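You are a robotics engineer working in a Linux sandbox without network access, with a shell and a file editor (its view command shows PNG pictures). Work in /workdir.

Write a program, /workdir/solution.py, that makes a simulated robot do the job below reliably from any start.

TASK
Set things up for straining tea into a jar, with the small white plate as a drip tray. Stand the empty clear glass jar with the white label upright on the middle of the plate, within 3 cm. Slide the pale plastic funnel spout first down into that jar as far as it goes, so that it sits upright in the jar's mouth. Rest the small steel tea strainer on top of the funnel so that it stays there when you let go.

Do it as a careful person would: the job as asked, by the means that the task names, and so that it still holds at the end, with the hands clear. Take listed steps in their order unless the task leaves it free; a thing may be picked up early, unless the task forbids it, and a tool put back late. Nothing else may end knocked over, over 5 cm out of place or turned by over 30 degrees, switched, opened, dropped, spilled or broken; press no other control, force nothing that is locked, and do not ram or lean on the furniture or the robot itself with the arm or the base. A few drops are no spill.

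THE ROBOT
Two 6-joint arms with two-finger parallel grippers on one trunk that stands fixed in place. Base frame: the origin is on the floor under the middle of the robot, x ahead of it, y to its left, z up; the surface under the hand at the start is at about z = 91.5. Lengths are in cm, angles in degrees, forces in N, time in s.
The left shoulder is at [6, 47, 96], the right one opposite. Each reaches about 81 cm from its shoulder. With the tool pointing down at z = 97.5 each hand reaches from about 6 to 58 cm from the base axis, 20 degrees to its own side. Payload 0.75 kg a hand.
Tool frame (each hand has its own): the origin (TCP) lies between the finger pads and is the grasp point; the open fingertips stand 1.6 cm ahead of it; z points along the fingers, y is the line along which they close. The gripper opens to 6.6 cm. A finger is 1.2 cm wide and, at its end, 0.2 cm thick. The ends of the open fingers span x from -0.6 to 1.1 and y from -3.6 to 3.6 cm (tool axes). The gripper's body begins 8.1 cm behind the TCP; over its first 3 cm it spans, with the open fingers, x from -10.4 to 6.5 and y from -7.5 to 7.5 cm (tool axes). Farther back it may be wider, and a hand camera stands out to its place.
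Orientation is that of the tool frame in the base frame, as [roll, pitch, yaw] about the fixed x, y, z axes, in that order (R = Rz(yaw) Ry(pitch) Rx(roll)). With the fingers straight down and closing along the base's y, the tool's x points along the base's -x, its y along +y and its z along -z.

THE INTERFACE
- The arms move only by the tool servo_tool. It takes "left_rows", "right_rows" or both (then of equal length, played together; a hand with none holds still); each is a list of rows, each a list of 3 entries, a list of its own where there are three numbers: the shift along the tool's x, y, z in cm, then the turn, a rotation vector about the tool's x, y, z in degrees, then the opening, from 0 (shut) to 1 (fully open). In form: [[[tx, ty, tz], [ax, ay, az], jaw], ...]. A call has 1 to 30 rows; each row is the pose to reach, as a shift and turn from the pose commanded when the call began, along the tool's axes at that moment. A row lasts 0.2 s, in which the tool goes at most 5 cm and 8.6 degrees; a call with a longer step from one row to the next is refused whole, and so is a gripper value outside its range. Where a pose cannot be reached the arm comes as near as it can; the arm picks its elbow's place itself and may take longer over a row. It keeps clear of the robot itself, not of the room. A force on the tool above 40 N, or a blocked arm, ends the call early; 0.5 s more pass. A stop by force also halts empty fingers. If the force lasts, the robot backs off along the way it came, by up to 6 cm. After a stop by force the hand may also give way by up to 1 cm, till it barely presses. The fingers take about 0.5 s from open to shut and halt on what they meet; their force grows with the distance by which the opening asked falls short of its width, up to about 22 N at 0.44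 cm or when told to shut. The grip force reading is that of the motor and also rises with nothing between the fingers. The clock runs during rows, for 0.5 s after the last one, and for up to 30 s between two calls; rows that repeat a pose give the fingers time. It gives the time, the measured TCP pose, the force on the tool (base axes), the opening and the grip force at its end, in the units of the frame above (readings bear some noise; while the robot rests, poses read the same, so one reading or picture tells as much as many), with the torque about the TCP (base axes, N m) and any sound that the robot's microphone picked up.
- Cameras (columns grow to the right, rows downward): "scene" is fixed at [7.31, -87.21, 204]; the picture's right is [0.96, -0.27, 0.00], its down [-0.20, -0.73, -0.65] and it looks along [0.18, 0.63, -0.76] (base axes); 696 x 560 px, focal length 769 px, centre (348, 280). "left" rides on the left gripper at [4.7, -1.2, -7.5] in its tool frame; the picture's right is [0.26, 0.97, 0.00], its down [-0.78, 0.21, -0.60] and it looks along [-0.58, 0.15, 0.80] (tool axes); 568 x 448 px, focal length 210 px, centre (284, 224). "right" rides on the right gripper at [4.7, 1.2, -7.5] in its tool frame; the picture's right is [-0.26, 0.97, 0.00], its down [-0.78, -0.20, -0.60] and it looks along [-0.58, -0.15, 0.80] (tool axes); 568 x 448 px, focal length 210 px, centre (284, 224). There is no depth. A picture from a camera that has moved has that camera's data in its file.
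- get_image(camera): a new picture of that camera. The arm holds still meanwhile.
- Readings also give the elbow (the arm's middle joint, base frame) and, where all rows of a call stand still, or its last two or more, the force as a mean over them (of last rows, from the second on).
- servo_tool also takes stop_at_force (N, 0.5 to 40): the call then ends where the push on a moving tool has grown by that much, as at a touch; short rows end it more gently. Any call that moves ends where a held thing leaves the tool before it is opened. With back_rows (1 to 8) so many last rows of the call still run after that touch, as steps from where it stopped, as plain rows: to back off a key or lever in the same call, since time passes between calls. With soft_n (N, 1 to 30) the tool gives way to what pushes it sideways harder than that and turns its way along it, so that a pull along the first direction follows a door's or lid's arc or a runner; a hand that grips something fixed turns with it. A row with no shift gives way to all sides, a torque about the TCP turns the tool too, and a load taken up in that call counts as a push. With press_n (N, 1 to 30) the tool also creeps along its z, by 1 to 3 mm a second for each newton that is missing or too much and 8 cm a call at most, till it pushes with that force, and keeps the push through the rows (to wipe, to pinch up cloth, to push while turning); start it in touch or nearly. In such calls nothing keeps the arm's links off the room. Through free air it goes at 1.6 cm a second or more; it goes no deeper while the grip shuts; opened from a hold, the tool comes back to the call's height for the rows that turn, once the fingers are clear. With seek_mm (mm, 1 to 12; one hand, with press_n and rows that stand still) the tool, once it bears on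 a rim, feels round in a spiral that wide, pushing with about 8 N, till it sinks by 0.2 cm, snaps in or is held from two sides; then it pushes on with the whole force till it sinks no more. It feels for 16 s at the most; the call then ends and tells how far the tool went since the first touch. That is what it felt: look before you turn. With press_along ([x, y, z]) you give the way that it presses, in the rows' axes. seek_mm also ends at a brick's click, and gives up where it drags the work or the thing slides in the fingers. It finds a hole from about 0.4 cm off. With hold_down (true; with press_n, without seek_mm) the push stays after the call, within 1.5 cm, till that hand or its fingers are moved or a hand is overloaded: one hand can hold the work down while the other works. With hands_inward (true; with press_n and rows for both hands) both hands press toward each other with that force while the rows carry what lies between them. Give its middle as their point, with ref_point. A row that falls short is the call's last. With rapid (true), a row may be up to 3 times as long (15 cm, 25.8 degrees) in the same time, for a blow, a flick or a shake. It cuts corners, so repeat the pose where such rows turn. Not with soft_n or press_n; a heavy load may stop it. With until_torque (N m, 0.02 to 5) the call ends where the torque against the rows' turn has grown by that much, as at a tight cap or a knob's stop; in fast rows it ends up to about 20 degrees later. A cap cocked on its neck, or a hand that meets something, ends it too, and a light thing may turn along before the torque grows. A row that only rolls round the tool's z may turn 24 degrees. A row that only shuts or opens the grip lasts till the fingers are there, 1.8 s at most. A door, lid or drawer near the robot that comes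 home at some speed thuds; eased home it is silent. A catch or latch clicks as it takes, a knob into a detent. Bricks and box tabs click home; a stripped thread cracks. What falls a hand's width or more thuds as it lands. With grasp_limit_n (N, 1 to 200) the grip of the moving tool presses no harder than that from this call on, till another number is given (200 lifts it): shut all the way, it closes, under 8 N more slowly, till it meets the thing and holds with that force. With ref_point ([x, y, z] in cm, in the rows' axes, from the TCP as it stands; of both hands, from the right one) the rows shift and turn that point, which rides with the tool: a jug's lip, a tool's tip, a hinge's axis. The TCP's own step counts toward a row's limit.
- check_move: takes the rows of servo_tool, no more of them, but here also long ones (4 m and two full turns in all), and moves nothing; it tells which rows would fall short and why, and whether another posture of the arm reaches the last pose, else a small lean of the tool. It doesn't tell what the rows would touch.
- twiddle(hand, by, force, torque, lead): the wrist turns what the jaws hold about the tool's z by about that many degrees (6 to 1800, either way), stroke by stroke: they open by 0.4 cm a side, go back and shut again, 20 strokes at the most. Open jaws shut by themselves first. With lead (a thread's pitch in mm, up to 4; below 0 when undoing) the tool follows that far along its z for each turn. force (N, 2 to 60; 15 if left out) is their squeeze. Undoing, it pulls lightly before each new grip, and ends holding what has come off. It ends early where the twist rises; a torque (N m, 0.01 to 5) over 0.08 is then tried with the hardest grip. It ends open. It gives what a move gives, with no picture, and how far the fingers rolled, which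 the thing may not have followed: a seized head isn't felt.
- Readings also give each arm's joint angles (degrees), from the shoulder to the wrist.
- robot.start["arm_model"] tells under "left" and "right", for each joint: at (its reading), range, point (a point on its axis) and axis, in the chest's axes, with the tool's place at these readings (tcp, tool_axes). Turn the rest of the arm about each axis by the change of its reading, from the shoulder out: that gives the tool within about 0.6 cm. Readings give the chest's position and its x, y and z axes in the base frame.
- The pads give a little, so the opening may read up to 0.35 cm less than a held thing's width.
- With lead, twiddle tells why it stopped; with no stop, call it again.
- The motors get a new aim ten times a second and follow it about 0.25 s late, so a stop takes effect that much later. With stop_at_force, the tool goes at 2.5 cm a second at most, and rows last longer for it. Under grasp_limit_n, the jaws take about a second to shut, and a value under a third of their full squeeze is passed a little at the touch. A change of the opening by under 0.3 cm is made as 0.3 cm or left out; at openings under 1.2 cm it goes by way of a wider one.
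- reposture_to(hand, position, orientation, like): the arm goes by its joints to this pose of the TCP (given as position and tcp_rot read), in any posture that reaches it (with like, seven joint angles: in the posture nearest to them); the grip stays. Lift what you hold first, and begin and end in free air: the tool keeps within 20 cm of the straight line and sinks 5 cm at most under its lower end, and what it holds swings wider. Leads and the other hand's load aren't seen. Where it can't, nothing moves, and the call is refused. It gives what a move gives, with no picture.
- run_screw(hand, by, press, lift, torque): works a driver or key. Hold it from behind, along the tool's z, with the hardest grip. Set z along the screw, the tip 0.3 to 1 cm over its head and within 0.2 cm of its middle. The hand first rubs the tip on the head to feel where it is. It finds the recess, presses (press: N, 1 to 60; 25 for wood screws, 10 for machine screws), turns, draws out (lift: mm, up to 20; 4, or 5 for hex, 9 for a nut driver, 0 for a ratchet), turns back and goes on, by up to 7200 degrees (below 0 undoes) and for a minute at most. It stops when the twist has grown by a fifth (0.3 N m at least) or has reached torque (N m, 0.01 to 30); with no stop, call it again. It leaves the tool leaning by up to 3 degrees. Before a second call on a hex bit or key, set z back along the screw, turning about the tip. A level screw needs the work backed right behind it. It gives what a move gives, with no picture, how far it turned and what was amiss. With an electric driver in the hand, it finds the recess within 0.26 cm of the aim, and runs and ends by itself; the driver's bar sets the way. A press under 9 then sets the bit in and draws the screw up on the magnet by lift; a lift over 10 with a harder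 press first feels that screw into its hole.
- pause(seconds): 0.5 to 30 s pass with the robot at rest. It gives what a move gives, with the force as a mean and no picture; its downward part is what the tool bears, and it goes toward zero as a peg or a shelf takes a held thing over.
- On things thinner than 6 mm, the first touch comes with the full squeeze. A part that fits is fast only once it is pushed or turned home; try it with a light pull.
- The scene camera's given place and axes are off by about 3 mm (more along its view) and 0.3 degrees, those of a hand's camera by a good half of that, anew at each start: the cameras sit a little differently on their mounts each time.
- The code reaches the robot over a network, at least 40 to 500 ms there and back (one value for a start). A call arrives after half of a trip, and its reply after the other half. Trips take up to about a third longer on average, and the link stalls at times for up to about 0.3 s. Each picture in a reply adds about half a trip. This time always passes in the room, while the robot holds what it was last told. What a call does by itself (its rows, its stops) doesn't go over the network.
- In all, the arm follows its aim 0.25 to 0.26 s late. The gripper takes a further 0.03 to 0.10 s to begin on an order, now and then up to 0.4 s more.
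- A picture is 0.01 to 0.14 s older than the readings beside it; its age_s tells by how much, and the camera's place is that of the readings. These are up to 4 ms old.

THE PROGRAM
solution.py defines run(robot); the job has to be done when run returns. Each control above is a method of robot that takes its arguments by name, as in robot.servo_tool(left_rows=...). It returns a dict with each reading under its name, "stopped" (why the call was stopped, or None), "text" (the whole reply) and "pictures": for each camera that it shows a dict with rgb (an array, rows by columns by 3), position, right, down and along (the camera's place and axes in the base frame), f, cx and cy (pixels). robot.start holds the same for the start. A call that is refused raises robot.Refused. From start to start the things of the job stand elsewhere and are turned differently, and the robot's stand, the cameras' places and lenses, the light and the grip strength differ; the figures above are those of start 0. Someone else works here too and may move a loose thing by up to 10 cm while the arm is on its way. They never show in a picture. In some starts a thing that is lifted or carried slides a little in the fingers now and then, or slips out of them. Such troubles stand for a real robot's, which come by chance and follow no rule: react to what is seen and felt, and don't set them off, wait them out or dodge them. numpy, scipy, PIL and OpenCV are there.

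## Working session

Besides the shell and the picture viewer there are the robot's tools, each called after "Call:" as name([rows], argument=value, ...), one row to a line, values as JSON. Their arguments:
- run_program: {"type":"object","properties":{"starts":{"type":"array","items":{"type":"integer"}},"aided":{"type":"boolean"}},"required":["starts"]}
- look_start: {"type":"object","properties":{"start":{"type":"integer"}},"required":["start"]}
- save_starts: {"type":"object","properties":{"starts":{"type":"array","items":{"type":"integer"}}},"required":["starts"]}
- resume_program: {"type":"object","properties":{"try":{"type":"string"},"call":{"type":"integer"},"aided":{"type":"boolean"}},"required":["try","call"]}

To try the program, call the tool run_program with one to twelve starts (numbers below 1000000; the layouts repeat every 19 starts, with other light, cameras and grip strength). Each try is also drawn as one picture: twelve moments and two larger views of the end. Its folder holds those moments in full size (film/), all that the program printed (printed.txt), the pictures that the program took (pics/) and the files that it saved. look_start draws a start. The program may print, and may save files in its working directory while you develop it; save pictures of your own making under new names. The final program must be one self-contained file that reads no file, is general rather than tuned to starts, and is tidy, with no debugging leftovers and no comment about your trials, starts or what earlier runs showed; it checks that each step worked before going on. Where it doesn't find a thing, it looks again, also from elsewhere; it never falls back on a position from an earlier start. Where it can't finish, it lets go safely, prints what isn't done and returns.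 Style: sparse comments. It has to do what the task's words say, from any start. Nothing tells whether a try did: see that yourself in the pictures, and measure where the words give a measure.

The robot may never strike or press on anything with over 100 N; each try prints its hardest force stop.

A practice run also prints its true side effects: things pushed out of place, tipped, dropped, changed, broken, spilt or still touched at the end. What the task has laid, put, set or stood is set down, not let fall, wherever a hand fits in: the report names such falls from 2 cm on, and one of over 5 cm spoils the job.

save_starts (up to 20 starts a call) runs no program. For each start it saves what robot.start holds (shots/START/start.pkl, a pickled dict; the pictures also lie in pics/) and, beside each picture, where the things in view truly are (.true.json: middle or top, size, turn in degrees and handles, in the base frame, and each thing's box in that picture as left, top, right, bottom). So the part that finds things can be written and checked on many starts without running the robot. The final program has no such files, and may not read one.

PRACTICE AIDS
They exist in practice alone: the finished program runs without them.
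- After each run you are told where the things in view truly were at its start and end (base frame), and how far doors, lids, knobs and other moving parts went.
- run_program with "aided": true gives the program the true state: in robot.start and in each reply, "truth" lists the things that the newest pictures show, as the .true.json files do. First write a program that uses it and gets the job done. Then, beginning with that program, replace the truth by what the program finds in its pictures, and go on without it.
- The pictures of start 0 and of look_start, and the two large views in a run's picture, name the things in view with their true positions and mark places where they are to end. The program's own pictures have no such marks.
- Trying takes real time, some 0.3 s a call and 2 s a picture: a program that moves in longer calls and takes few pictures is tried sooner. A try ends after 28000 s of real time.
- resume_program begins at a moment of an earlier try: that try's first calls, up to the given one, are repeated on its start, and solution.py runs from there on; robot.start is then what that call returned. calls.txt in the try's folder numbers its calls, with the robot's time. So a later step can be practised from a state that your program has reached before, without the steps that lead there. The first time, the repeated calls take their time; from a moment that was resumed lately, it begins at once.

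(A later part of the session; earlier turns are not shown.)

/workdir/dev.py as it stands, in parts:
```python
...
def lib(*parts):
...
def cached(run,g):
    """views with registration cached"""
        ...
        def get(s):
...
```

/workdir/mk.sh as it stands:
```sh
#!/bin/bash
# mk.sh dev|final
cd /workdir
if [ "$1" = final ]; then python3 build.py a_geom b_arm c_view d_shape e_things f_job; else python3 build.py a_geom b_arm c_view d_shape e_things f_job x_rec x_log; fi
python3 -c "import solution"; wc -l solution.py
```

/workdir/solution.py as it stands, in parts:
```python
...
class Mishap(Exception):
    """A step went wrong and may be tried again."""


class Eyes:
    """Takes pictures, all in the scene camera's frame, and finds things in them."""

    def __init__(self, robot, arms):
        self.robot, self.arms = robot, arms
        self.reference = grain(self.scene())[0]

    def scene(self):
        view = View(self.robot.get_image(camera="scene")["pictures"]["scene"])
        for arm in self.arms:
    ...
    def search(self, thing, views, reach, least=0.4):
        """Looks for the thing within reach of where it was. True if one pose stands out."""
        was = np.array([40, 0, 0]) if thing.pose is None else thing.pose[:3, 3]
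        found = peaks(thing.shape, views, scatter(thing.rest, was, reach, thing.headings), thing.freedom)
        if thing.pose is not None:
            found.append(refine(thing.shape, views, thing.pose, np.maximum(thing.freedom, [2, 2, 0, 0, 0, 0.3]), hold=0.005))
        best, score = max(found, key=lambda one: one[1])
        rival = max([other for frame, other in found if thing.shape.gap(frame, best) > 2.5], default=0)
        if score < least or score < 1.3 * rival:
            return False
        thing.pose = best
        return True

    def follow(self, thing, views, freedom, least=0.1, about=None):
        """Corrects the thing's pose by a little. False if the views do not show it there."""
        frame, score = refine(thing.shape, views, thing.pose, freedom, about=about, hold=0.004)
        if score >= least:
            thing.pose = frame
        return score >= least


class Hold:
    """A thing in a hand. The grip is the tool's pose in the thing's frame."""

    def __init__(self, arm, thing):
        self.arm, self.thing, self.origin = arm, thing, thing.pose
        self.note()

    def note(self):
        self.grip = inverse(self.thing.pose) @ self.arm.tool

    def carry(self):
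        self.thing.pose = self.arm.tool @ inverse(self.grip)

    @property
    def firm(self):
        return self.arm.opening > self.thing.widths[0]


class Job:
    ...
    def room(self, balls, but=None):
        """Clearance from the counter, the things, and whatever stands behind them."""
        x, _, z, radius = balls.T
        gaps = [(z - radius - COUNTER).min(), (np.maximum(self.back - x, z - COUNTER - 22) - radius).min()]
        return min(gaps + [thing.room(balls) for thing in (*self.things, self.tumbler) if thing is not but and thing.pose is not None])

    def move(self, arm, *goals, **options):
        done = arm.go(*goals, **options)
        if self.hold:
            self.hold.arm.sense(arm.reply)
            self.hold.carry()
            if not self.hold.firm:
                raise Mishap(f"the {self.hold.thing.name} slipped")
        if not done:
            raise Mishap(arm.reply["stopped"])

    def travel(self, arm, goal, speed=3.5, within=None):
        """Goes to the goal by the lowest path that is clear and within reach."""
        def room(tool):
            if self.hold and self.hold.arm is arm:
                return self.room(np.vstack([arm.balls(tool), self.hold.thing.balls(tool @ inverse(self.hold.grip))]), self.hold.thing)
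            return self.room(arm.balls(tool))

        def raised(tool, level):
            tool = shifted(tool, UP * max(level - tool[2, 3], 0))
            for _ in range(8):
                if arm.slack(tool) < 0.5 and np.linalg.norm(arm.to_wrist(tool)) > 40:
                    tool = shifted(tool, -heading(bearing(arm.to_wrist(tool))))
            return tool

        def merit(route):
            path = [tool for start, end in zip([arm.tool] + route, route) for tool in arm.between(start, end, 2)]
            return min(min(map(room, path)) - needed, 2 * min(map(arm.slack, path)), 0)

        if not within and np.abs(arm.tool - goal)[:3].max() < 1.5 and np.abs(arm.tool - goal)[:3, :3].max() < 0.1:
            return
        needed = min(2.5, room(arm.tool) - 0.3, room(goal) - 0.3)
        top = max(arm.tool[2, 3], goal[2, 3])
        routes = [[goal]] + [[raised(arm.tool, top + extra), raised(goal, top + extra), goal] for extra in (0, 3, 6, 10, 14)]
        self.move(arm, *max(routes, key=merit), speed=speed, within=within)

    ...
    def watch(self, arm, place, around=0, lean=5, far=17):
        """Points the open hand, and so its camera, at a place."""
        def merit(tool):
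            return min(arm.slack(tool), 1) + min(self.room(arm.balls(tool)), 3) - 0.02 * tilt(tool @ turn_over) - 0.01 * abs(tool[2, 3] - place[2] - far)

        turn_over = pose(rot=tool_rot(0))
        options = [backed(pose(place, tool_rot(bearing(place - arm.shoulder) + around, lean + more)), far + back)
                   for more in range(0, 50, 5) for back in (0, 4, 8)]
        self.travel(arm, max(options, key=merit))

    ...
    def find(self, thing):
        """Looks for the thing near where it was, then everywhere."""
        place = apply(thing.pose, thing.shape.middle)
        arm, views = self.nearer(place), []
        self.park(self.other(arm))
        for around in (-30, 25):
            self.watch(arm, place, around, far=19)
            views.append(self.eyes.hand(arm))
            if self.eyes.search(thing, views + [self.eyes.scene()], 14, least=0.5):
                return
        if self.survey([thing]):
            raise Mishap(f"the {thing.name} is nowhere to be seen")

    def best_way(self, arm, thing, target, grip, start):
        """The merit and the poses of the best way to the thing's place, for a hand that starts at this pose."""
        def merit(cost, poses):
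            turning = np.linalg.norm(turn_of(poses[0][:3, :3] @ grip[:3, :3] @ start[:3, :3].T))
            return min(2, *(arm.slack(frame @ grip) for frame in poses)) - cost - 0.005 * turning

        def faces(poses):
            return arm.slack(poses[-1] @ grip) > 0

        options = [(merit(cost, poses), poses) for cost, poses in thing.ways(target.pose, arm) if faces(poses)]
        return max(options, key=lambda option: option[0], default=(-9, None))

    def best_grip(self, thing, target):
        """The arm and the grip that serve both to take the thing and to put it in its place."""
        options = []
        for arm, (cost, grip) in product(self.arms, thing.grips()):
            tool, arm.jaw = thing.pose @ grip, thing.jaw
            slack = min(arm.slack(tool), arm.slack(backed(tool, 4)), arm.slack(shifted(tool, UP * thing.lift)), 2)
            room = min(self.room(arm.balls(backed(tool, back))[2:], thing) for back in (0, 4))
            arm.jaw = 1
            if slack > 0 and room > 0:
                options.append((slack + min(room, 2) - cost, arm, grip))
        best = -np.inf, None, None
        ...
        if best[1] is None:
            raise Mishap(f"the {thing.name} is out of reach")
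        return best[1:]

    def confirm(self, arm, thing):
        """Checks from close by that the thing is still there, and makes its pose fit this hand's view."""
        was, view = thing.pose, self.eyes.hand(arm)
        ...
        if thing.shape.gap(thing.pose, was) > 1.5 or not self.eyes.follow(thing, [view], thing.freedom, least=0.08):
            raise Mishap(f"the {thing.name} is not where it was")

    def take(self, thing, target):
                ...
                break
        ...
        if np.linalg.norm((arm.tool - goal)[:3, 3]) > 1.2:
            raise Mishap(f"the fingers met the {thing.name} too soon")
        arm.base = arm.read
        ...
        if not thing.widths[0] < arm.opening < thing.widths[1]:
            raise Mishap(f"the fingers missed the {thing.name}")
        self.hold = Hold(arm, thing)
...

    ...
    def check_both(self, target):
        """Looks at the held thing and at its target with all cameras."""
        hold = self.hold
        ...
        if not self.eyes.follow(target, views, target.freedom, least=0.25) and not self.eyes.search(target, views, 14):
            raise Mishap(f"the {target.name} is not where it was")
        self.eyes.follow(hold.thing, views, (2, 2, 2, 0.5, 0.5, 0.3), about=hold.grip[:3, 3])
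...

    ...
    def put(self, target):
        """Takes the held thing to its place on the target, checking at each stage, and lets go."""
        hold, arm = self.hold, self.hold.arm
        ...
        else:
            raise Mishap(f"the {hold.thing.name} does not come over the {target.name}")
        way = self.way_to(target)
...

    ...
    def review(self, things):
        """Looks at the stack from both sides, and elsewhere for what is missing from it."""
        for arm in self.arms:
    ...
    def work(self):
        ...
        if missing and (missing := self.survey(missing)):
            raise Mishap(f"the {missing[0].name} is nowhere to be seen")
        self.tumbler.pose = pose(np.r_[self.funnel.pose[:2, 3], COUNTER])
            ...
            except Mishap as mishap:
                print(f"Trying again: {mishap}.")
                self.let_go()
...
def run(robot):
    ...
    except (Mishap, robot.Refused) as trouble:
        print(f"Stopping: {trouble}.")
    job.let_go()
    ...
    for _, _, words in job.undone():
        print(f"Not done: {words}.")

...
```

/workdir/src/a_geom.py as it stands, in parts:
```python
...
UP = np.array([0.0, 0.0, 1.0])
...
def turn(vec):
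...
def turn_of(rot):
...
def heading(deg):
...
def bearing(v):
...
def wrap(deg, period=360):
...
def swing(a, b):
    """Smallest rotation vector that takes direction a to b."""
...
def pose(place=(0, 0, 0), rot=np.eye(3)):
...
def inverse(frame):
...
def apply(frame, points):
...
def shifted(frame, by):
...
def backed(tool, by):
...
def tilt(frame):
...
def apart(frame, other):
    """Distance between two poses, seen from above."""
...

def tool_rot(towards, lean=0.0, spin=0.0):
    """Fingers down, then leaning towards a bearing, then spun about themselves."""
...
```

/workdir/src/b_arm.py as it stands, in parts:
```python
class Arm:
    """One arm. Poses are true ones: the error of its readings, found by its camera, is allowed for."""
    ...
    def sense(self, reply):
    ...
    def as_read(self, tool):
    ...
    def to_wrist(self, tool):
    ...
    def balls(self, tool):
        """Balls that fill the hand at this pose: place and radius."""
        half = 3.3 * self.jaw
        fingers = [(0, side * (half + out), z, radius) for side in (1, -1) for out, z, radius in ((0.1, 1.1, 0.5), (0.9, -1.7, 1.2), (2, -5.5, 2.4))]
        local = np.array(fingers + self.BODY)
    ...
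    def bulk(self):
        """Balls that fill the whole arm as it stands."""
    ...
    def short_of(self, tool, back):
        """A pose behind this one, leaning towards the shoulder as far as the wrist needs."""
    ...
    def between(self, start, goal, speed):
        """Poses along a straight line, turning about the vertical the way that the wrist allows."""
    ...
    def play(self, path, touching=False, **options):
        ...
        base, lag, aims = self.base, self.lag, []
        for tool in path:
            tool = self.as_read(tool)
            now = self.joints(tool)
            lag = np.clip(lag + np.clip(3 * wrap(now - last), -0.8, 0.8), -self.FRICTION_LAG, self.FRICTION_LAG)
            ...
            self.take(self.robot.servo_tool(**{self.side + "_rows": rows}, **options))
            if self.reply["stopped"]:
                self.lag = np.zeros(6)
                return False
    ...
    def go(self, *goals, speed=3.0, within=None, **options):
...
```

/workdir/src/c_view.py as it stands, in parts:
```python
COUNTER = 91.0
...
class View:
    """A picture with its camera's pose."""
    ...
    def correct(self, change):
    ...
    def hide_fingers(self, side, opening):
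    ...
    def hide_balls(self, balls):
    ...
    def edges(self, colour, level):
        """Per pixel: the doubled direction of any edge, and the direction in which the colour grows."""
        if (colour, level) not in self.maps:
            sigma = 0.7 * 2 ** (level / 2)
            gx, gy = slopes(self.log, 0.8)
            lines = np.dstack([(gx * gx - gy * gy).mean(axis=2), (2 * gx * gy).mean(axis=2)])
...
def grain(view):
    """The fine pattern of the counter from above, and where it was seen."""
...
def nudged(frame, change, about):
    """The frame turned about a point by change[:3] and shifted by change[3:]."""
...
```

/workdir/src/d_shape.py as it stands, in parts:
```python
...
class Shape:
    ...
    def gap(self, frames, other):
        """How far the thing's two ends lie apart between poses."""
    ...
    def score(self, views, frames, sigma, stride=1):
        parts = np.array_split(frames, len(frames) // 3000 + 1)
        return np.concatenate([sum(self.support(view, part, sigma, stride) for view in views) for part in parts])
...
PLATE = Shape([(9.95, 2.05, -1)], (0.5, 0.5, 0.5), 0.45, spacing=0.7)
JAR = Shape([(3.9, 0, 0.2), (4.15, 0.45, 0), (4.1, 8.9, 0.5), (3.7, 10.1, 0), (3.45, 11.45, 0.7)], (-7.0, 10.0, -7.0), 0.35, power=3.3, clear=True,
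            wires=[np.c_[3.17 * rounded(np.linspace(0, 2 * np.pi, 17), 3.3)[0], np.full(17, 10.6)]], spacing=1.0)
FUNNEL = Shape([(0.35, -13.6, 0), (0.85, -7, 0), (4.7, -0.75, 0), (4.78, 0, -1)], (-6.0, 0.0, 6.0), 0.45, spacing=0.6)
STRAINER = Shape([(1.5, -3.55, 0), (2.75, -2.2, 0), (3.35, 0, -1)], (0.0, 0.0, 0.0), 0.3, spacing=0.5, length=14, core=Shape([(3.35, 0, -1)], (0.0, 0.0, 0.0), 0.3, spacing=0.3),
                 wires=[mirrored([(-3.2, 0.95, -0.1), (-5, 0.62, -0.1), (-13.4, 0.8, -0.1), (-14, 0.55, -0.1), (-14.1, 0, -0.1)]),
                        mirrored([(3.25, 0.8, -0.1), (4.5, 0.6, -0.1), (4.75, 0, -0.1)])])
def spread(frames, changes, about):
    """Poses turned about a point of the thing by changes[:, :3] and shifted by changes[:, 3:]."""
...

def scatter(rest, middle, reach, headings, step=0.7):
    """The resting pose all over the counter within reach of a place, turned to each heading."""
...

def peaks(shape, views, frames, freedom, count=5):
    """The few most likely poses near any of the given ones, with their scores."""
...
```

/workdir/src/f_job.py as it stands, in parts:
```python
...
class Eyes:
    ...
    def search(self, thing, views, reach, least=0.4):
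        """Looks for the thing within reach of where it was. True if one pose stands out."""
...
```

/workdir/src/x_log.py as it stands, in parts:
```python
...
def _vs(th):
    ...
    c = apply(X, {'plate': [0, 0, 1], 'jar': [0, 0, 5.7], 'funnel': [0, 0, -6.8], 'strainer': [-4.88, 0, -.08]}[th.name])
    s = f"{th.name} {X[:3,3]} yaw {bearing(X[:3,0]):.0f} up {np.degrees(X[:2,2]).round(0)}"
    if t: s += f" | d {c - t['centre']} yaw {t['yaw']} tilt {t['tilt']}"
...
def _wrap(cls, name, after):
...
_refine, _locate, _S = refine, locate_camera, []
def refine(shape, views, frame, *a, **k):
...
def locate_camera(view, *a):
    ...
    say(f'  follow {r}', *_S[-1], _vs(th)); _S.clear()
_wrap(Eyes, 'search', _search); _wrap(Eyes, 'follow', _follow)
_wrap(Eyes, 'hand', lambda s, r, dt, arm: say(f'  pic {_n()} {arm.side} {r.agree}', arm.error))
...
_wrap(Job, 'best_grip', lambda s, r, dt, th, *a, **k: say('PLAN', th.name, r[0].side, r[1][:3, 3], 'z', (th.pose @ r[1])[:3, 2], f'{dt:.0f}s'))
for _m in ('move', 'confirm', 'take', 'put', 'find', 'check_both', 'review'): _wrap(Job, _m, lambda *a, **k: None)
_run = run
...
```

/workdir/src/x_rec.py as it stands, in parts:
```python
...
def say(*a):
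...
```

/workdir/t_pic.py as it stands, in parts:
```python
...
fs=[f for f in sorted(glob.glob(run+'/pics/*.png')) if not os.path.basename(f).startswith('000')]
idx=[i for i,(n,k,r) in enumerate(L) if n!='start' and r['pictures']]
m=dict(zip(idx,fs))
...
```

```bash
cd /workdir && python3 - <<'E'
import pickle
L=pickle.load(open('runs/013_start3/log.pkl','rb'))
for i in (26,37):
    print(i,[l for l in L[i][2]['text'].split('\n') if 'reach' in l or 'command' in l or 'stop' in l])
import glob,collections,re
C=collections.Counter()
for f in glob.glob('runs/*/log.pkl'):
    for n,k,r in pickle.load(open(f,'rb')):
        for l in r.get('text','').split('\n'):
            if not re.match(r'(time|left_|right_|chest|truth)',l): C[re.sub(r'-?[\d.]+','#',l)[:170]]+=1
for l,c in C.most_common(25): print(c,l)
E
```

```text
26 ['left hand out of reach, approached as far as the arm can: row 2 (row 2: joint 5 at its end (1 is at the shoulder); short by 0.2 cm and 3.0 degrees)']
37 ['left hand out of reach, approached as far as the arm can: row 3 (row 3: joint 5 at its end (1 is at the shoulder); short by 0.2 cm and 3.0 degrees)']
1343 taken
1096 left joints allow a turn about the tool's z of: [#, #]
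609 right joints allow a turn about the tool's z of: [#, #]
148 stops so far: #, the hardest at # N
26 right hand out of reach, approached as far as the arm can: row # (row #: the arm is stretched; short by # cm and # degrees)
18 left hand out of reach, approached as far as the arm can: row # (row #: joint # at its end (# is at the shoulder); short by # cm and # degrees)
13 stopped in row # (left hand): the force on the tool passed its limit at # N (the readings are from after the stop); the commanded pose is now the measured one
5 heard: thud
3 stopped in row # (left hand): the held thing left the tool; the commanded pose is now the measured one
1 stopped in row # (left hand): the force on the tool passed its limit at # N (the readings are from after the stop) (hand on the other arm); the commanded pose is now the 
```

```bash
cd /workdir && cat > t_mem.py <<'E'
import dev, resource, time, numpy as np
g=dev.lib('a_geom','b_arm','c_view','d_shape','e_things','f_job')
V=[l.get() for l in dev.cached('runs/013_start3',g)[4:11]]
E=g['Eyes'].__new__(g['Eyes']); E.plate=None
print('base',resource.getrusage(0).ru_maxrss//1024)
for c in ('Plate','Jar','Funnel','Strainer'):
    t=g[c](); t0=time.process_time(); r=E.search(t,V,99); print(c,r,t.pose[:3,3],resource.getrusage(0).ru_maxrss//1024,f'{time.process_time()-t0:.1f}s')
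E
python3 t_mem.py >/dev/null; python3 t_mem.py; cat t_plan.py | head -40
```

```text
base 143
Plate True [40.56  5.05 90.98] 331 2.7s
Jar True [47.6  24.2  91.08] 483 5.1s
Funnel True [ 45.49 -13.   105.86] 637 3.4s
Strainer True [36.61 30.63 94.25] 789 8.1s
from dev import *
g=lib('a_geom','b_arm','c_view'); globals().update(g)
class Rb: pass
for s in range(19):
    rb=Rb(); rb.start=pickle.load(open(f'shots/{s}/start.pkl','rb'))
    T={}
    for c in ('scene','left','right'):
        for t in json.load(open(f'shots/{s}/pics/000_{c}.true.json'))['things']:
            if 'centre' in t: T[t['name']]=t
    L,R=Arm(rb,'left'),Arm(rb,'right')
    P=np.r_[T['side plate']['centre'][:2],91.6]
    t=T['glass jar']; J=pose(np.r_[t['centre'][:2],91],turn([0,0,t['yaw']]))
    o={}
    for lean in (10,20,30,40):
        b=-99
        for k in range(4):
            for sg in (1,-1):
                tw=90*k+90*sg
                G=pose(3.5*heading(90*k)+UP*11.15-.9*np.sin(np.radians(lean))*heading(tw),turn(15*heading(90*k-90))@tool_rot(tw,lean))
                s1=min(L.slack(J@G),L.slack(shifted(J@G,UP*4)))
                for yaw in range(-120,121,15):
                    E=pose(P,turn([0,0,t['yaw']+yaw])); b=max(b,min(s1,L.slack(shifted(E@G,UP*3))))
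        o[lean]=round(float(b),1)
    f={}
    if 'funnel' in T:
      F=pose(np.r_[T['funnel']['centre'][:2],105.8]); b0=bearing(F[:3,3]-R.shoulder)
      for lean in (0,20,30,40):
        b=-99
        for az in range(-90,91,30):
            for side in (-90,90):
              for sg in (1,-1):
                G=pose(-4.55*heading(b0+az)-UP*.45,tool_rot(b0+az,20,side)@turn([0,sg*lean,0]))
                s1=min(R.slack(F@G),R.slack(shifted(F@G,UP*9.5)))
                for yaw in range(-90,91,15):
                    E=pose(np.r_[P[:2],106.4],turn([0,0,yaw])); b=max(b,min(s1,R.slack(shifted(E@G,UP*11.5))))
        f[lean]=round(float(b),1)
    st={}
    if 'tea strainer' in T:
      t=T['tea strainer']; S=pose(np.r_[t['centre'][:2],91],turn([0,0,t['yaw']]))@pose([4.7,0,3.8],turn([0,-15,0]))
      for lean in (10,20,30,40,50):
```

```bash
cd /workdir && cp -r src src_v1 && python3 - <<'E'
p='src/c_view.py'; s=open(p).read()
s=s.replace('''        if (colour, level) not in self.maps:
''','''        if (colour, level) not in self.maps:
            self.maps = dict(list(self.maps.items())[-3:])
''')
open(p,'w').write(s)

p='src/b_arm.py'; s=open(p).read()
s=s.replace('''for side in (1, -1) for out, z, radius in ((0.1, 1.1, 0.5), (0.9, -1.7, 1.2), (2, -5.5, 2.4))]''','''for out, z, radius in ((0.1, 1.1, 0.5), (0.9, -1.7, 1.2), (2, -5.5, 2.4)) for side in (1, -1)]''')
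s=s.replace('''"""Balls that fill the hand at this pose: place and radius."""''','''"""Balls that fill the hand at this pose, the fingertips first: place and radius."""''')
s=s.replace('''        for tool in path:
            tool = self.as_read(tool)
''','''        for tool in self.between(nudged(base, self.error, base[:3, 3]), path[0], 4.6) + path[1:]:
            tool = self.as_read(tool)
''')
s=s.replace('''            if self.reply["stopped"]:
                self.lag''','''            if self.reply["stopped"] or "out of reach" in self.reply["text"]:
                self.lag''')
open(p,'w').write(s)

p='src/d_shape.py'; s=open(p).read()
s=s.replace("len(frames) // 3000 + 1","len(frames) // 1000 + 1")
a=s.index('def scatter'); b=s.index('def peaks')
s=s[:a]+'''def scatter(rest, headings, near, reach):
    """The resting pose all over the counter within reach of a place, turned to each heading."""
    places = np.mgrid[22:62:0.7, -42:48:0.7].reshape(2, -1).T
    places = places[np.linalg.norm(places - near[:2], axis=1) < reach]
    frames = np.tile([pose(rot=turn(UP * angle)) @ rest for angle in headings], (len(places), 1, 1, 1))
    frames[:, :, :2, 3] += places[:, None]
    return frames.reshape(-1, 4, 4)


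'''+s[b:]
open(p,'w').write(s)
E
cat > src/e_things.py <<'E'


PLATE_FLOOR, FUNNEL_SEAT, STRAINER_PITCH = 0.6, 14.8, -14.5


class Thing:
    """One of the job's things, with its pose as last seen.

    Drums (x, low z, high z, radius) enclose it. Rests are the ways it can lie on the counter, the usual one first,
    each with the headings that look different. Grips give a cost and the tool's pose in the thing's frame.
    Ways give a cost and the poses that lead to its place on a target.
    """

    symmetry, doubt = 3, (0, 0, 0, 0.35, 0.35, 0.1)

    def __init__(self):
        self.pose, self.home, self.lost = None, None, False

    @property
    def askew(self):
        """Degrees by which it leans from its usual rest."""
        return 0 if self.pose is None else np.linalg.norm(swing(self.pose[2, :3], self.rests[0][0][2, :3]))

    @property
    def freedom(self):
        return np.maximum(self.doubt, (2, 2, 2, 0, 0, 0.25)) if self.askew > 6 else np.array(self.doubt)

    def found(self, frame):
        """Of the poses that look alike, keeps the one that is turned least."""
        if self.pose is None:
            self.pose = self.home = frame
        alike = [frame @ pose(rot=turn(UP * angle)) for angle in range(0, 360, self.symmetry)]
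        self.pose, self.lost = max(alike, key=lambda one: (one * self.pose)[:3, :3].sum()), False

    def room(self, balls):
        local = apply(inverse(self.pose), balls[:, :3])
        x, low, high, radius = np.array(self.drums, float).T[:, :, None]
        out = np.array([np.hypot(local[:, 0] - x, local[:, 1]) - radius, np.maximum(low - local[:, 2], local[:, 2] - high)])
        return (np.linalg.norm(np.maximum(out, 0), axis=0) + np.minimum(out.max(axis=0), 0) - balls[:, 3]).min()

    def balls(self, frame):
        points = apply(frame, self.shape.rings[::2, :3])
        return np.c_[points, np.zeros(len(points))]


class Plate(Thing):
    name, shape, drums = "plate", PLATE, [(0, 0, 2, 10)]
    rests = [(pose(UP * COUNTER), [0])]


class Tumbler(Thing):
    drums = [(0, 0, 9.2, 4)]


class Jar(Thing):
    name, shape, drums = "jar", JAR, [(0, 0, 11.4, 4.7)]
    rests = [(pose(UP * COUNTER), (0, 30, 60)), (pose(UP * (COUNTER + 4.15), turn([0, 90, 0])), range(0, 360, 20))]
    symmetry, doubt = 90, (0, 0, 10, 0.35, 0.35, 0.15)
    jaw, widths = 0.42, (0.15, 1.2)

    @property
    def lift(self):
        return 3.1 + self.askew / 12

    def grips(self):
        """The neck's wall between the fingers, which point outward as the shoulder below it does."""
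        for wall, side, lean in product(range(0, 360, 90), (90, -90), (10, 20, 30, 40, 48, 56)):
            place = 3.4 * heading(wall) + 11.1 * UP - 0.9 * np.sin(np.radians(lean)) * heading(wall + side)
            yield 0.03 * lean + 0.4 * (side < 0), pose(place, turn(15 * heading(wall - 90)) @ tool_rot(wall + side, lean))

    def ways(self, plate, arm):
        for yaw in range(0, 360, 10):
            yield 0, [pose(plate[:3, 3] + UP * (PLATE_FLOOR + z), turn(UP * yaw)) for z in (2.5, -0.3)]


class Funnel(Thing):
    name, shape, drums = "funnel", FUNNEL, [(0, -3, 0, 4.8), (0, -6, -3, 3), (0, -13.6, -6, 1.2)]
    rests = [(pose(UP * (COUNTER + 14.8)), [0]), (pose(UP * (COUNTER + 4.55), turn([0, 71.6, 0])), range(0, 360, 20))]
    jaw, widths, lift = 0.5, (0.12, 1.3), 10

    def grips(self):
        """The rim between the fingers, which point inward as the cone does."""
        for towards, side, lean in product(range(0, 360, 20), (-90, 90), (10, 20, 30) if self.askew < 30 else range(-45, 50, 15)):
            rot = tool_rot(towards, 20, side) @ turn([0, -lean, 0])
            yield 0.05 * abs(lean) + 0.1 * (side > 0), pose(-4.55 * heading(towards) - 0.45 * UP, rot)

    def ways(self, jar, arm):
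        """The spout may enter aslant, which needs less reach."""
        mouth = apply(jar, 11.4 * UP)
        axis = heading(bearing(mouth - arm.shoulder) - 90)
        for yaw, slant in product(range(0, 360, 15), (0, 10, 20, 30)):
            stages = ((slant, 15.4), (slant * 0.7, 10), (0, 5.6), (0, FUNNEL_SEAT - 11.4))
            yield 0.02 * slant, [pose(mouth, turn(axis * angle)) @ pose(UP * z, turn(UP * yaw)) for angle, z in stages]


class Strainer(Thing):
    name, shape = "strainer", STRAINER
    drums = [(0, -3.6, 0.2, 3.5)] + [(x, -0.3, 0.2, 1.5) for x in (4, -5, -7.5, -10, -12.8)]
    rests = [(pose(UP * (COUNTER + z), turn(angles)), range(0, 360, 45)) for z, angles in ((3.7, [0, STRAINER_PITCH, 0]), (0.1, [180, 0, 0]))]
    symmetry, doubt = 360, (0, 0, 3, 0.35, 0.35, 0.1)
    jaw, widths, lift = 0.7, (1.0, 2.2), 4

    def grips(self):
        """Across the handle. Upside down it lies flat, and only the very fingertips get at it."""
        for lean in (10, 20, 30, 40, 50):
            if self.askew < 90:
                yield 0.02 * lean, pose([-7, 0, 0.5], tool_rot(0, lean + STRAINER_PITCH))
            else:
                yield 0.04 * abs(lean - 40), backed(pose([-7, 0, 0], tool_rot(0, 180 - lean, 180)), 1.5)

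    def ways(self, funnel, arm):
        """Level, the basket inside the funnel, the hook and the handle across its rim."""
        for yaw, slant in product(range(0, 360, 10), (0, 10, 20)):
            stages = ((0.3, 5.2, 2 - slant), (0.7, 1.5, 2 - slant / 4), (0.85, 0.1, 2))
            yield 0.02 * slant, [pose(funnel[:3, 3] + UP * z + forward * heading(yaw), turn(UP * yaw) @ turn([0, pitch, 0]))
                                 for forward, z, pitch in stages]

    def ways_down(self, grip, spots):
        """The tool's poses that lay it right way up. If it has swung in the fingers, the counter turns it back."""
        lean = np.degrees(np.arctan2(grip[0, 2], -grip[2, 2]))
        excess = max(wrap(lean - 100) + 100 - STRAINER_PITCH - 30, 0)
        droop = min(max(excess / 2, excess - 35), 85)
        hinge = apply(grip, 0.5 * UP)
        for spot, turned in product(spots, (0, 20, -20, 180, 160, 200)):
            yaw = bearing(spot[:3, 0]) + turned
            hook, tools = apply(spot, [-4.7, 0, 0]) + 9.3 * heading(yaw), []
            for done in np.linspace(0, 1, 8):
                frame = pose(hook, turn(UP * yaw) @ turn([0, STRAINER_PITCH + droop * (1 - done), 0])) @ pose([-4.75, 0, 0])
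                frame = shifted(frame, UP * (COUNTER - self.balls(frame)[:, 2].min()))
                tools.append(frame @ pose(hinge, turn([0, excess * done, 0])) @ pose(-hinge) @ grip)
            yield frame, tools
E
cat > src/f_job.py <<'E'


class Mishap(Exception):
    """A step went wrong and may be tried again."""


class Hold:
    """A thing in a hand. The grip is the tool's pose in the thing's frame."""

    def __init__(self, arm, thing):
        self.arm, self.thing, self.origin, self.lift = arm, thing, thing.pose, thing.lift
        self.note()

    def note(self):
        self.grip = inverse(self.thing.pose) @ self.arm.tool

    def carry(self):
        self.thing.pose = self.arm.tool @ inverse(self.grip)

    @property
    def firm(self):
        return self.arm.opening > self.thing.widths[0]


class Eyes:
    """Takes pictures, all in the scene camera's frame, and finds things in them."""

    def __init__(self, robot, arms, plate):
        self.robot, self.arms, self.plate = robot, arms, plate
        self.reference = grain(self.scene())[0]

    def scene(self):
        view = View(self.robot.get_image(camera="scene")["pictures"]["scene"])
        for arm in self.arms:
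            view.hide_balls(arm.bulk())
        return view

    def hand(self, arm):
        view = View(self.robot.get_image(camera=arm.side)["pictures"][arm.side], arm.read[:3, 3], arm.error)
        view.hide_fingers(arm.side, arm.opening)
        view.sure = locate_camera(view, self.reference, arm.doubt) >= 16
        if view.sure:
            arm.error, arm.checked = view.change, arm.read
        view.correct(arm.error)
        return view

    def search(self, thing, views, reach, least=0.4):
        """Looks for the thing within reach of where it was. True if one pose stands out."""
        fallen = thing is not self.plate and (thing.lost or thing.askew > 6)
        near, found = np.array([40, 0]) if thing.pose is None else thing.pose[:2, 3], []
        for rest, headings in thing.rests if fallen else thing.rests[:1]:
            frames = scatter(rest, headings, near, reach)
            if thing is not self.plate and self.plate.pose is not None:
                off_plate = np.linalg.norm((frames @ np.r_[thing.shape.middle, 1] - self.plate.pose[:, 3])[:, :2], axis=1)
                frames[:, 2, 3] += np.interp(off_plate, (4, 8, 13), (PLATE_FLOOR, 1.2, 0))
            found += peaks(thing.shape, views, frames, (7, 7, 10, 0.5, 0.5, 0.5) if fallen else thing.doubt)
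        if thing.pose is not None:
            freedom = (10, 10, 10, 1, 1, 1) if thing.lost else np.maximum(thing.freedom, (2, 2, 0, 0, 0, 0.3))
            frame, score = refine(thing.shape, views, thing.pose, freedom, hold=0.005)
            found.append((frame, score * (1 if thing.lost else 1.15)))
        best, score = max(found, key=lambda one: one[1])
        rival = max([other for frame, other in found if thing.shape.gap(frame, best) > 2.5], default=0)
        if score < least or score < 1.3 * rival:
            return False
        thing.found(best)
        return True

    def follow(self, thing, views, freedom, least):
        """Corrects the thing's pose by a little. False if the views do not show it there."""
        frame, score = refine(thing.shape, views, thing.pose, freedom, hold=0.004)
        if score >= least:
            thing.pose = frame
        return score >= least

    def in_hand(self, hold, views, freedom):
        """Finds how a held thing lies, which may have slid or swung between the fingers."""
        hold.carry()
        thing, about, rng = hold.thing, hold.grip[:3, 3], np.random.default_rng(0)
        frame, score = refine(thing.shape, views, thing.pose, freedom, about=about, hold=0.004)
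        swings = np.c_[rng.uniform(-180, 180, (3000, 1)) * hold.arm.tool[:3, 1], rng.normal(0, 0.4, (3000, 3))]
        tries = spread(thing.pose, swings, about)
        start = tries[np.argmax(thing.shape.score(views, tries, 0.2, 2))]
        swung, better = refine(thing.shape, views, start, (6, 6, 6, 0.5, 0.5, 0.5), about=about, hold=0.004)
        if better > max(1.3 * score, 0.18):
            frame, score = swung, better
        if score > 0.1:
            thing.pose = frame
            hold.note()
        return score > 0.1


class Job:
    def __init__(self, robot):
        self.robot = robot
        self.arms = self.left, self.right = Arm(robot, "left"), Arm(robot, "right")
        self.things = self.plate, self.jar, self.funnel, self.strainer = Plate(), Jar(), Funnel(), Strainer()
        self.tumbler, self.back = Tumbler(), 52.0
        self.hold, self.eyes, self.tried = None, None, []

    def other(self, arm):
        return self.left if arm is self.right else self.right

    def room(self, balls, but=None):
        """Clearance from the counter, the things, and whatever stands behind them."""
        x, _, z, radius = balls.T
        gaps = [(z - radius - COUNTER).min(), (np.maximum(self.back - x, z - COUNTER - 22) - radius).min()]
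        known = [thing for thing in (*self.things, self.tumbler) if thing is not but and thing.pose is not None]
        return min(gaps + [thing.room(balls) for thing in known])

    def move(self, arm, *goals, **options):
        done = arm.go(*goals, **options)
        if self.hold:
            self.hold.arm.sense(arm.reply)
            self.hold.carry()
            if not self.hold.firm:
                raise Mishap(f"the {self.hold.thing.name} slipped")
        if arm.reply["stopped"]:
            raise Mishap(arm.reply["stopped"].split(";")[0])
        if not done and np.linalg.norm((arm.tool - goals[-1])[:3, 3]) > 1.5:
            raise Mishap(f"the {arm.side} arm fell short")

    def travel(self, arm, goal, speed=3.5, within=None):
        """Goes to the goal by the lowest path that is clear and within reach."""
        def room(tool):
            if self.hold and self.hold.arm is arm:
                return self.room(np.vstack([arm.balls(tool), self.hold.thing.balls(tool @ inverse(self.hold.grip))]), self.hold.thing)
            return self.room(arm.balls(tool))

        def raised(tool, level):
            tool = shifted(tool, UP * max(level - tool[2, 3], 0))
            for _ in range(8):
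                if arm.slack(tool) < 0.5 and np.linalg.norm(arm.to_wrist(tool)) > 40:
                    tool = shifted(tool, -heading(bearing(arm.to_wrist(tool))))
            return tool

        def merit(route):
            path = [tool for start, end in zip([arm.tool] + route, route) for tool in arm.between(start, end, 2)]
            return min(min(map(room, path)) - needed, 2 * min(map(arm.slack, path)), 0)

        if not within and alike(arm.tool, goal, 1.5):
            return
        needed = min(2.5, room(arm.tool) - 0.3, room(goal) - 0.3)
        top = max(arm.tool[2, 3], goal[2, 3])
        routes = [[goal]] + [[raised(arm.tool, top + extra), raised(goal, top + extra), goal] for extra in (0, 3, 6, 10, 14)]
        self.move(arm, *max(routes, key=merit), speed=speed, within=within)

    def park(self, arm):
        side = np.sign(arm.shoulder[1])
        self.travel(arm, pose([18, 60 * side, 110], tool_rot(50 * side)), speed=4.5)

    def watch(self, arm, place, around=0, lean=5, far=19):
        """Points the open hand, and so its camera, at a place."""
        def merit(option):
            cost, tool = option
            return min(arm.slack(tool), 1) + min(self.room(arm.balls(tool)), 3) - cost

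        towards = bearing(place - arm.shoulder) + around
        options = [(0.02 * more + 0.01 * back, backed(pose(place, tool_rot(towards, lean + more)), far + back))
                   for more, back in product(range(0, 50, 5), (0, 4, 8, 14))]
        self.travel(arm, max(options, key=merit)[1])

    def watch_stack(self, arm):
        self.watch(arm, np.r_[self.plate.pose[:2, 3], COUNTER + 7], lean=40, far=22)

    def survey(self, things):
        """Looks over the whole counter with all cameras. Gives the things that were not found."""
        views = []
        for arm in self.arms:
            self.park(self.other(arm))
            side = np.sign(arm.shoulder[1])
            for x, y, towards in ((34, 30, -15), (39, 18, -30), (34, 8, -50)):
                self.travel(arm, pose([x, y * side, COUNTER + 25], tool_rot(towards * side, 15)))
                views.append(self.eyes.hand(arm))
        self.park(self.right)
        views = [view for view in views if view.sure] + [self.eyes.scene()]
        return [thing for thing in things if not self.eyes.search(thing, views, 99)]

    def find(self, thing):
        """Looks for the thing near where it was, then everywhere."""
        place, views = apply(thing.pose, thing.shape.middle), []
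        if thing.lost:
            place[2] = COUNTER + 5
        arm = min(self.arms, key=lambda arm: np.linalg.norm(place - arm.shoulder))
        self.park(self.other(arm))
        for around in (-30, 25):
            self.watch(arm, place, around)
            views.append(self.eyes.hand(arm))
            if (len(views) > 1 or not thing.lost) and self.eyes.search(thing, views + [self.eyes.scene()], 16, least=0.5):
                return
        thing.lost = True
        if self.survey([thing]):
            raise Mishap(f"the {thing.name} is nowhere to be seen")

    def best_way(self, arm, thing, target, grip, start):
        """The merit and the poses of the best way to the thing's place, for a hand that starts at this pose."""
        def merit(cost, poses):
            turning = np.linalg.norm(turn_of(poses[0][:3, :3] @ grip[:3, :3] @ start[:3, :3].T))
            return min(2, *(arm.slack(frame @ grip) for frame in poses)) - cost - 0.005 * turning

        options = [(merit(cost, poses), poses) for cost, poses in thing.ways(target.pose, arm)
                   if arm.slack(poses[-1] @ grip) > 0 and (poses[-1] @ grip)[2, 2] < -0.4]
        return max(options, key=lambda option: option[0], default=(-9, None))

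    def best_grip(self, thing, target):
        """The arm and the grip that serve both to take the thing and to put it in its place."""
        options = []
        for arm, (cost, grip) in product(self.arms, thing.grips()):
            tool, arm.jaw = thing.pose @ grip, thing.jaw
            slack = min(arm.slack(tool), arm.slack(backed(tool, 4)), arm.slack(shifted(tool, UP * thing.lift)), 2)
            room = min(self.room(arm.balls(backed(tool, back))[2:], thing) for back in (0, 4))
            arm.jaw = 1
            if slack > 0 and room > 0:
                options.append((slack + min(room, 2) - cost - 0.5 * sum(alike(tool, old, 1) for old in self.tried), arm, grip))
        best = -np.inf, None, None
        for merit, arm, grip in sorted(options, key=lambda option: -option[0]):
            if merit + 2 > best[0]:
                onward, way = self.best_way(arm, thing, target, grip, thing.pose @ grip)
                if (way or thing is self.strainer) and merit + onward > best[0]:
                    best = merit + onward, arm, grip
        if best[1] is None:
            raise Mishap(f"the {thing.name} is out of reach")
        return best[1:]

    def confirm(self, arm, thing):
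        """Checks from close by that the thing is still there, and makes its pose fit this hand's view."""
        was, view = thing.pose, self.eyes.hand(arm)
        self.eyes.search(thing, [view, self.eyes.scene()], 12, least=0.25)
        if thing.shape.gap(thing.pose, was) > 1.5 or not self.eyes.follow(thing, [view], thing.freedom, 0.08):
            raise Mishap(f"the {thing.name} is not where it was")

    def take(self, thing, target):
        arm, grip = self.best_grip(thing, target)
        self.tried.append(thing.pose @ grip)
        self.park(self.other(arm))
        self.travel(arm, arm.short_of(thing.pose @ grip, 9))
        self.confirm(arm, thing)
        arm.jaw = thing.jaw
        for _ in range(3):
            self.move(arm, backed(thing.pose @ grip, 3.8), speed=2, within=0.3)
            self.confirm(arm, thing)
            if np.linalg.norm((arm.tool - backed(thing.pose @ grip, 3.8))[:3, 3]) < 0.8:
                break
        goal = thing.pose @ grip
        self.move(arm, backed(goal, 3), goal, speed=1, touching=True)
        if np.linalg.norm((arm.tool - goal)[:3, 3]) > 1.2:
            raise Mishap(f"the fingers met the {thing.name} too soon")
        arm.base = arm.read
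        self.move(arm, goal, speed=1, within=0.25)
        arm.grip(0)
        if not thing.widths[0] < arm.opening < thing.widths[1]:
            raise Mishap(f"the fingers missed the {thing.name}")
        self.hold = Hold(arm, thing)
        self.move(arm, shifted(arm.tool, UP * self.hold.lift), speed=1.2, within=0.6)
        self.eyes.in_hand(self.hold, [self.eyes.hand(arm)], (5, 5, 5, 0.3, 0.3, 0.3))

    def check_both(self, target):
        """Looks at the held thing and at its target with all cameras."""
        hold = self.hold
        own = self.eyes.hand(hold.arm)
        seen = self.eyes.in_hand(hold, [own], (5, 5, 5, 0.3, 0.3, 0.3))
        views = [view for view in (own, self.eyes.hand(self.other(hold.arm)), self.eyes.scene()) if view.sure]
        if not self.eyes.in_hand(hold, views, (2, 2, 2, 0.5, 0.5, 0.3)) and not seen:
            raise Mishap(f"the {hold.thing.name} cannot be made out in the fingers")
        if not self.eyes.follow(target, views, target.freedom, 0.25) and not self.eyes.search(target, views, 14):
            raise Mishap(f"the {target.name} is not where it was")

    def way_to(self, target):
        hold = self.hold
        way = self.best_way(hold.arm, hold.thing, target, hold.grip, hold.arm.tool)[1]
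        if way is None:
            raise Mishap(f"the {hold.thing.name} needs a new grip")
        return way

    def put(self, target):
        """Takes the held thing to its place on the target, checking at each stage, and lets go."""
        hold, arm = self.hold, self.hold.arm
        self.way_to(target)
        self.watch_stack(self.other(arm))
        for _ in range(4):
            was, goal = target.pose, self.way_to(target)[0]
            self.travel(arm, goal @ hold.grip, speed=1.3, within=0.3)
            self.check_both(target)
            if apart(target.pose, was) < 1.5 and hold.thing.shape.gap(hold.thing.pose, goal) < 2:
                break
        else:
            raise Mishap(f"the {hold.thing.name} does not come over the {target.name}")
        way = self.way_to(target)
        if len(way) > 2:
            self.move(arm, *(frame @ hold.grip for frame in way[:-1]), speed=0.9, within=0.25)
            was = target.pose
            self.check_both(target)
            if hold.thing.shape.gap(hold.thing.pose, way[-2]) > 3:
                raise Mishap(f"the {hold.thing.name} has shifted in the fingers")
            way = [shifted(frame, (target.pose - was)[:3, 3]) for frame in way]
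        self.move(arm, way[-2] @ hold.grip, way[-1] @ hold.grip, speed=0.5, touching=True)
        if hold.thing is not self.jar and (arm.tool - way[-1] @ hold.grip)[2, 3] > 0.2:
            arm.base = arm.read
            self.move(arm, way[-1] @ hold.grip, speed=0.5)
        self.release(arm)

    def release(self, arm):
        arm.grip(self.hold.thing.jaw if self.hold else max(arm.jaw, 0.5))
        self.hold = None
        arm.go(arm.short_of(arm.tool, 5.5), speed=1.2)
        arm.jaw = 1

    def put_back(self, hold):
        """Sets the held thing down where it came from."""
        def merit(option):
            frame, tools = option
            room = self.room(hold.thing.balls(shifted(frame, UP * 1.5)), hold.thing)
            return min(1, *map(arm.slack, tools)) + min(room, 1) - 0.02 * apart(frame, hold.thing.home)

        arm, tools, lift = hold.arm, [hold.origin @ hold.grip], hold.lift
        if hold.thing is self.strainer:
            tools, lift = max(hold.thing.ways_down(hold.grip, (hold.thing.home, hold.origin)), key=merit)[1], 2
        self.travel(arm, shifted(tools[0], UP * lift), speed=1.3, within=0.3)
        self.move(arm, *tools, speed=0.6, touching=True)

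    def let_go(self):
        """Frees the fingers without dropping anything."""
        if self.hold:
            if self.hold.firm:
                with suppress(Mishap):
                    self.put_back(self.hold)
            self.hold.thing.lost = True
        for arm in self.arms:
            if arm.jaw < 1:
                self.release(arm)

    def steps(self):
        """Each a thing, what it goes on, whether it is there, and the words for it if not."""
        def on(thing, target, off, height, margin):
            known = all(each.pose is not None and not each.lost for each in (thing, target))
            return known and apart(thing.pose, target.pose) < off and abs((thing.pose - target.pose)[2, 3] - height) < margin

        standing = on(self.jar, self.plate, 2.4, PLATE_FLOOR, 1.5) and tilt(self.jar.pose) < 9
        seated = on(self.funnel, self.jar, 1.5, FUNNEL_SEAT, 1.2)
        resting = on(self.strainer, self.funnel, 2.5, 0, 2) and tilt(self.strainer.pose) < 25
        straight = seated and tilt(self.funnel.pose) < 9
        return [(self.jar, self.plate, standing, "the jar does not stand on the middle of the plate"),
                (self.funnel, self.jar, straight or seated and resting, "the funnel does not sit upright in the jar"),
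                (self.strainer, self.funnel, resting and straight, "the strainer does not rest on the upright funnel")]

    def progress(self):
        """The number of steps that are done, in their order."""
        return [*(done for _, _, done, _ in self.steps()), False].index(False)

    def review(self):
        """Looks at the stack from both sides, and elsewhere for what is missing from it."""
        for arm in self.arms:
            self.watch_stack(arm)
        views = [view for view in (*map(self.eyes.hand, self.arms), self.eyes.scene()) if view.sure]
        stack = self.things[:self.progress() + 1]
        for thing in stack:
            thing.lost = not self.eyes.follow(thing, views, np.maximum(thing.doubt, (3, 3, 0, 0.4, 0.4, 0.3)), 0.25)
        for thing in stack:
            if thing.lost:
                self.find(thing)

    def advance(self):
        """Does the first step that is not done."""
        step = self.progress()
        thing, target, _, _ = self.steps()[step]
        if target.lost:
            self.find(target)
        self.find(thing)
        if self.progress() == step:
            if any(done for _, _, done, _ in self.steps()[step + 1:]):
                raise Mishap(f"the {thing.name} cannot be moved under its load")
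            self.take(thing, target)
            self.put(target)

    def work(self):
        for arm in self.arms:
            self.park(arm)
        self.eyes = Eyes(self.robot, self.arms, self.plate)
        missing = self.survey(self.things)
        if missing and (missing := self.survey(missing)):
            raise Mishap(f"the {missing[0].name} is nowhere to be seen")
        self.tumbler.pose = pose(np.r_[self.funnel.pose[:2, 3], COUNTER])
        self.back = max(thing.pose[0, 3] for thing in self.things) + 11
        troubles = []
        for _ in range(14):
            try:
                if self.progress():
                    self.review()
                if self.progress() == 3:
                    return
                self.advance()
            except Mishap as mishap:
                troubles.append(str(mishap))
                if troubles[-4:] == troubles[-1:] * 4:
                    raise
                print(f"Trying again: {mishap}.")
                self.let_go()


def run(robot):
    job = Job(robot)
    try:
        job.work()
    except (Mishap, robot.Refused) as trouble:
        print(f"Stopping: {trouble}.")
    with suppress(Mishap, robot.Refused):
        job.let_go()
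        for arm in job.arms:
            job.park(arm)
    for _, _, done, words in job.steps():
        if not done:
            print(f"Not done: {words}.")
E
python3 - <<'E'
p='/workdir/src/a_geom.py'; s=open(p).read()
s=s.replace('''def tool_rot(''','''def alike(frame, other, within):
    return np.abs((frame - other) * [15, 15, 15, 1]).max() < within


def tool_rot(''')
open(p,'w').write(s)
p='/workdir/src/e_things.py'; s=open(p).read()
s=s.replace('''        alike = [frame @''','''        twins = [frame @''').replace("max(alike, key","max(twins, key")
open(p,'w').write(s)
p='/workdir/src/x_log.py'; s=open(p).read()
s=s.replace("_wrap(Eyes, 'search', _search)","""def _inhand(s, r, dt, hold, views, *a):
    say(f'  in_hand {r}', *_S[-2], _S[-1][0], _vs(hold.thing)); _S.clear()
_wrap(Eyes, 'in_hand', _inhand); _wrap(Eyes, 'search', _search)""")
s=s.replace("'check_both', 'review')","'check_both', 'review', 'advance', 'put_back')")
s=s.replace("up {np.degrees(X[:2,2]).round(0)}","up {np.degrees(X[:2,2]).round(0)} ask {th.askew:.0f}")
open(p,'w').write(s)
E
./mk.sh dev; sed -i "s/E.plate=None/E.plate=g['Plate']()/" t_mem.py; python3 t_mem.py
```

```text
1146 solution.py
base 143
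Plate True [40.56  5.05 90.98] 328 2.2s
Jar True [47.61 24.2  91.08] 353 3.4s
Funnel True [ 45.49 -13.   105.86] 360 3.5s
Strainer True [36.47 30.65 94.8 ] 368 5.8s
```

```bash
cd /workdir && sed -i 's/list(self.maps.items())\[-3:\]/list(self.maps.items())[-2:]/' src/c_view.py && cat > t_feas.py <<'E'
from dev import *
import sys,time
g=lib('a_geom','b_arm','c_view','d_shape','e_things','f_job'); globals().update(g)
class Rb: pass
rb=Rb(); rb.start=pickle.load(open('shots/0/start.pkl','rb'))
what=sys.argv[1]
for P in ((36,0),(41,-10),(41,9)):
  for off in ((3,14),(1,6),(0,0)) if what=='jar' else ((3,-10),(-2,-13),(6,-6)) if what=='funnel' else ((-5,22),(-3,13)):
    j=Job(rb); j.plate.pose=pose([*P,91]); j.back=P[0]+18
    j.funnel.pose=pose([P[0]+5,P[1]-18,105.8]); j.tumbler.pose=pose([P[0]+5,P[1]-18,91])
    j.strainer.pose=j.strainer.home=pose([P[0]-6,P[1]+22,0],turn(UP*-90))@Strainer.rests[0][0]
    j.jar.pose=pose([*P,91.6])
    if what=='strainer': j.funnel.pose=pose([*P,106.4])
    th,tg={'jar':(j.jar,j.plate),'funnel':(j.funnel,j.jar),'strainer':(j.strainer,j.funnel)}[what]
    out=[]
    for h in range(0,360,30):
        X=pose(rot=turn(UP*h))@th.rests[1][0]; m=apply(X,[-4.7,0,0] if what=='strainer' else [0,0,5.7] if what=='jar' else [0,0,-4])
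        th.pose=shifted(X,[P[0]+off[0]-m[0],P[1]+off[1]-m[1],.8*(np.hypot(*off)<11)])
        try:
            arm,grip=j.best_grip(th,tg); T=th.pose@grip
            s=f"{arm.side[0]}{np.degrees(np.arccos(-T[2,2])):.0f}"
            if what=='strainer':
                s+='/%.1f'%max(min(map(arm.slack,t)) for f,t in th.ways_down(grip,(th.home,th.pose)))
            out.append(s)
        except Mishap: out.append('---')
    print(P,off,' '.join(out))
E
for w in jar funnel strainer; do echo $w; timeout 500 python3 t_feas.py $w; done
```

```text
jar
(36, 0) (3, 14) --- --- --- l42 l34 l34 l42 l42 r42 r42 --- ---
(36, 0) (1, 6) --- --- l34 l42 l34 l42 l50 r50 r42 --- --- ---
(36, 0) (0, 0) --- --- l50 l34 l34 l50 l50 r42 r42 --- --- ---
(41, -10) (3, 14) --- --- --- l42 --- l34 l34 r42 r42 r34 --- ---
(41, -10) (1, 6) --- --- --- l42 l34 l42 r50 r42 r50 --- r34 ---
(41, -10) (0, 0) --- --- --- l42 l34 r50 r50 r50 r42 --- --- ---
(41, 9) (3, 14) --- --- --- l42 l42 l34 l42 l42 l34 --- --- ---
(41, 9) (1, 6) --- --- l34 l42 l34 l42 l50 l50 r50 --- --- ---
(41, 9) (0, 0) --- --- l50 l34 l34 l50 l50 l50 r42 --- --- ---
funnel
(36, 0) (3, -10) --- --- --- --- r79 r57 r53 r52 r48 --- --- ---
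(36, 0) (-2, -13) --- --- --- r79 r57 r57 r57 r63 r53 r57 r69 ---
(36, 0) (6, -6) --- --- --- l53 --- --- r57 r52 r57 r25 r47 ---
(41, -10) (3, -10) --- --- --- --- r79 r57 r53 r60 r34 --- --- ---
(41, -10) (-2, -13) --- --- --- r79 r57 r57 r53 r57 r52 r57 r69 ---
(41, -10) (6, -6) --- --- --- --- --- --- r57 r48 r35 r25 r47 ---
(41, 9) (3, -10) --- --- --- --- l79 l63 l52 l60 l79 --- --- ---
(41, 9) (-2, -13) --- --- --- l49 l63 l63 l57 l63 r34 r34 r80 ---
(41, 9) (6, -6) --- l64 l47 l53 --- --- l53 r49 r57 --- --- ---
strainer
(36, 0) (-5, 22) l40/6.3 l40/7.6 l40/7.6 l20/5.1 l30/4.4 l40/5.1 l40/6.3 l40/7.6 l40/7.6 l40/6.3 l30/4.4 l30/4.4
(36, 0) (-3, 13) l40/10.5 l10/5.2 --- --- --- --- l10/6.3 l40/10.0 l40/11.1 l40/9.4 l30/4.4 l40/6.7
(41, -10) (-5, 22) l40/11.0 l40/10.5 l40/10.7 r30/2.8 l10/5.1 l10/5.1 l20/7.6 l40/10.5 l40/10.7 l40/10.7 l30/8.8 l30/8.8
(41, -10) (-3, 13) l40/9.8 l10/5.2 --- --- --- --- --- l10/5.2 l40/9.6 l40/9.6 l30/8.8 l40/9.6
(41, 9) (-5, 22) l30/5.3 l40/7.3 l40/6.7 l20/5.3 l30/5.3 --- l40/6.5 l40/7.3 l40/6.7 l40/7.7 l30/5.3 l20/4.1
(41, 9) (-3, 13) l40/7.9 l10/6.1 --- --- --- --- l10/4.2 l40/9.4 l40/9.0 l40/10.0 l40/6.5 l30/5.3
```

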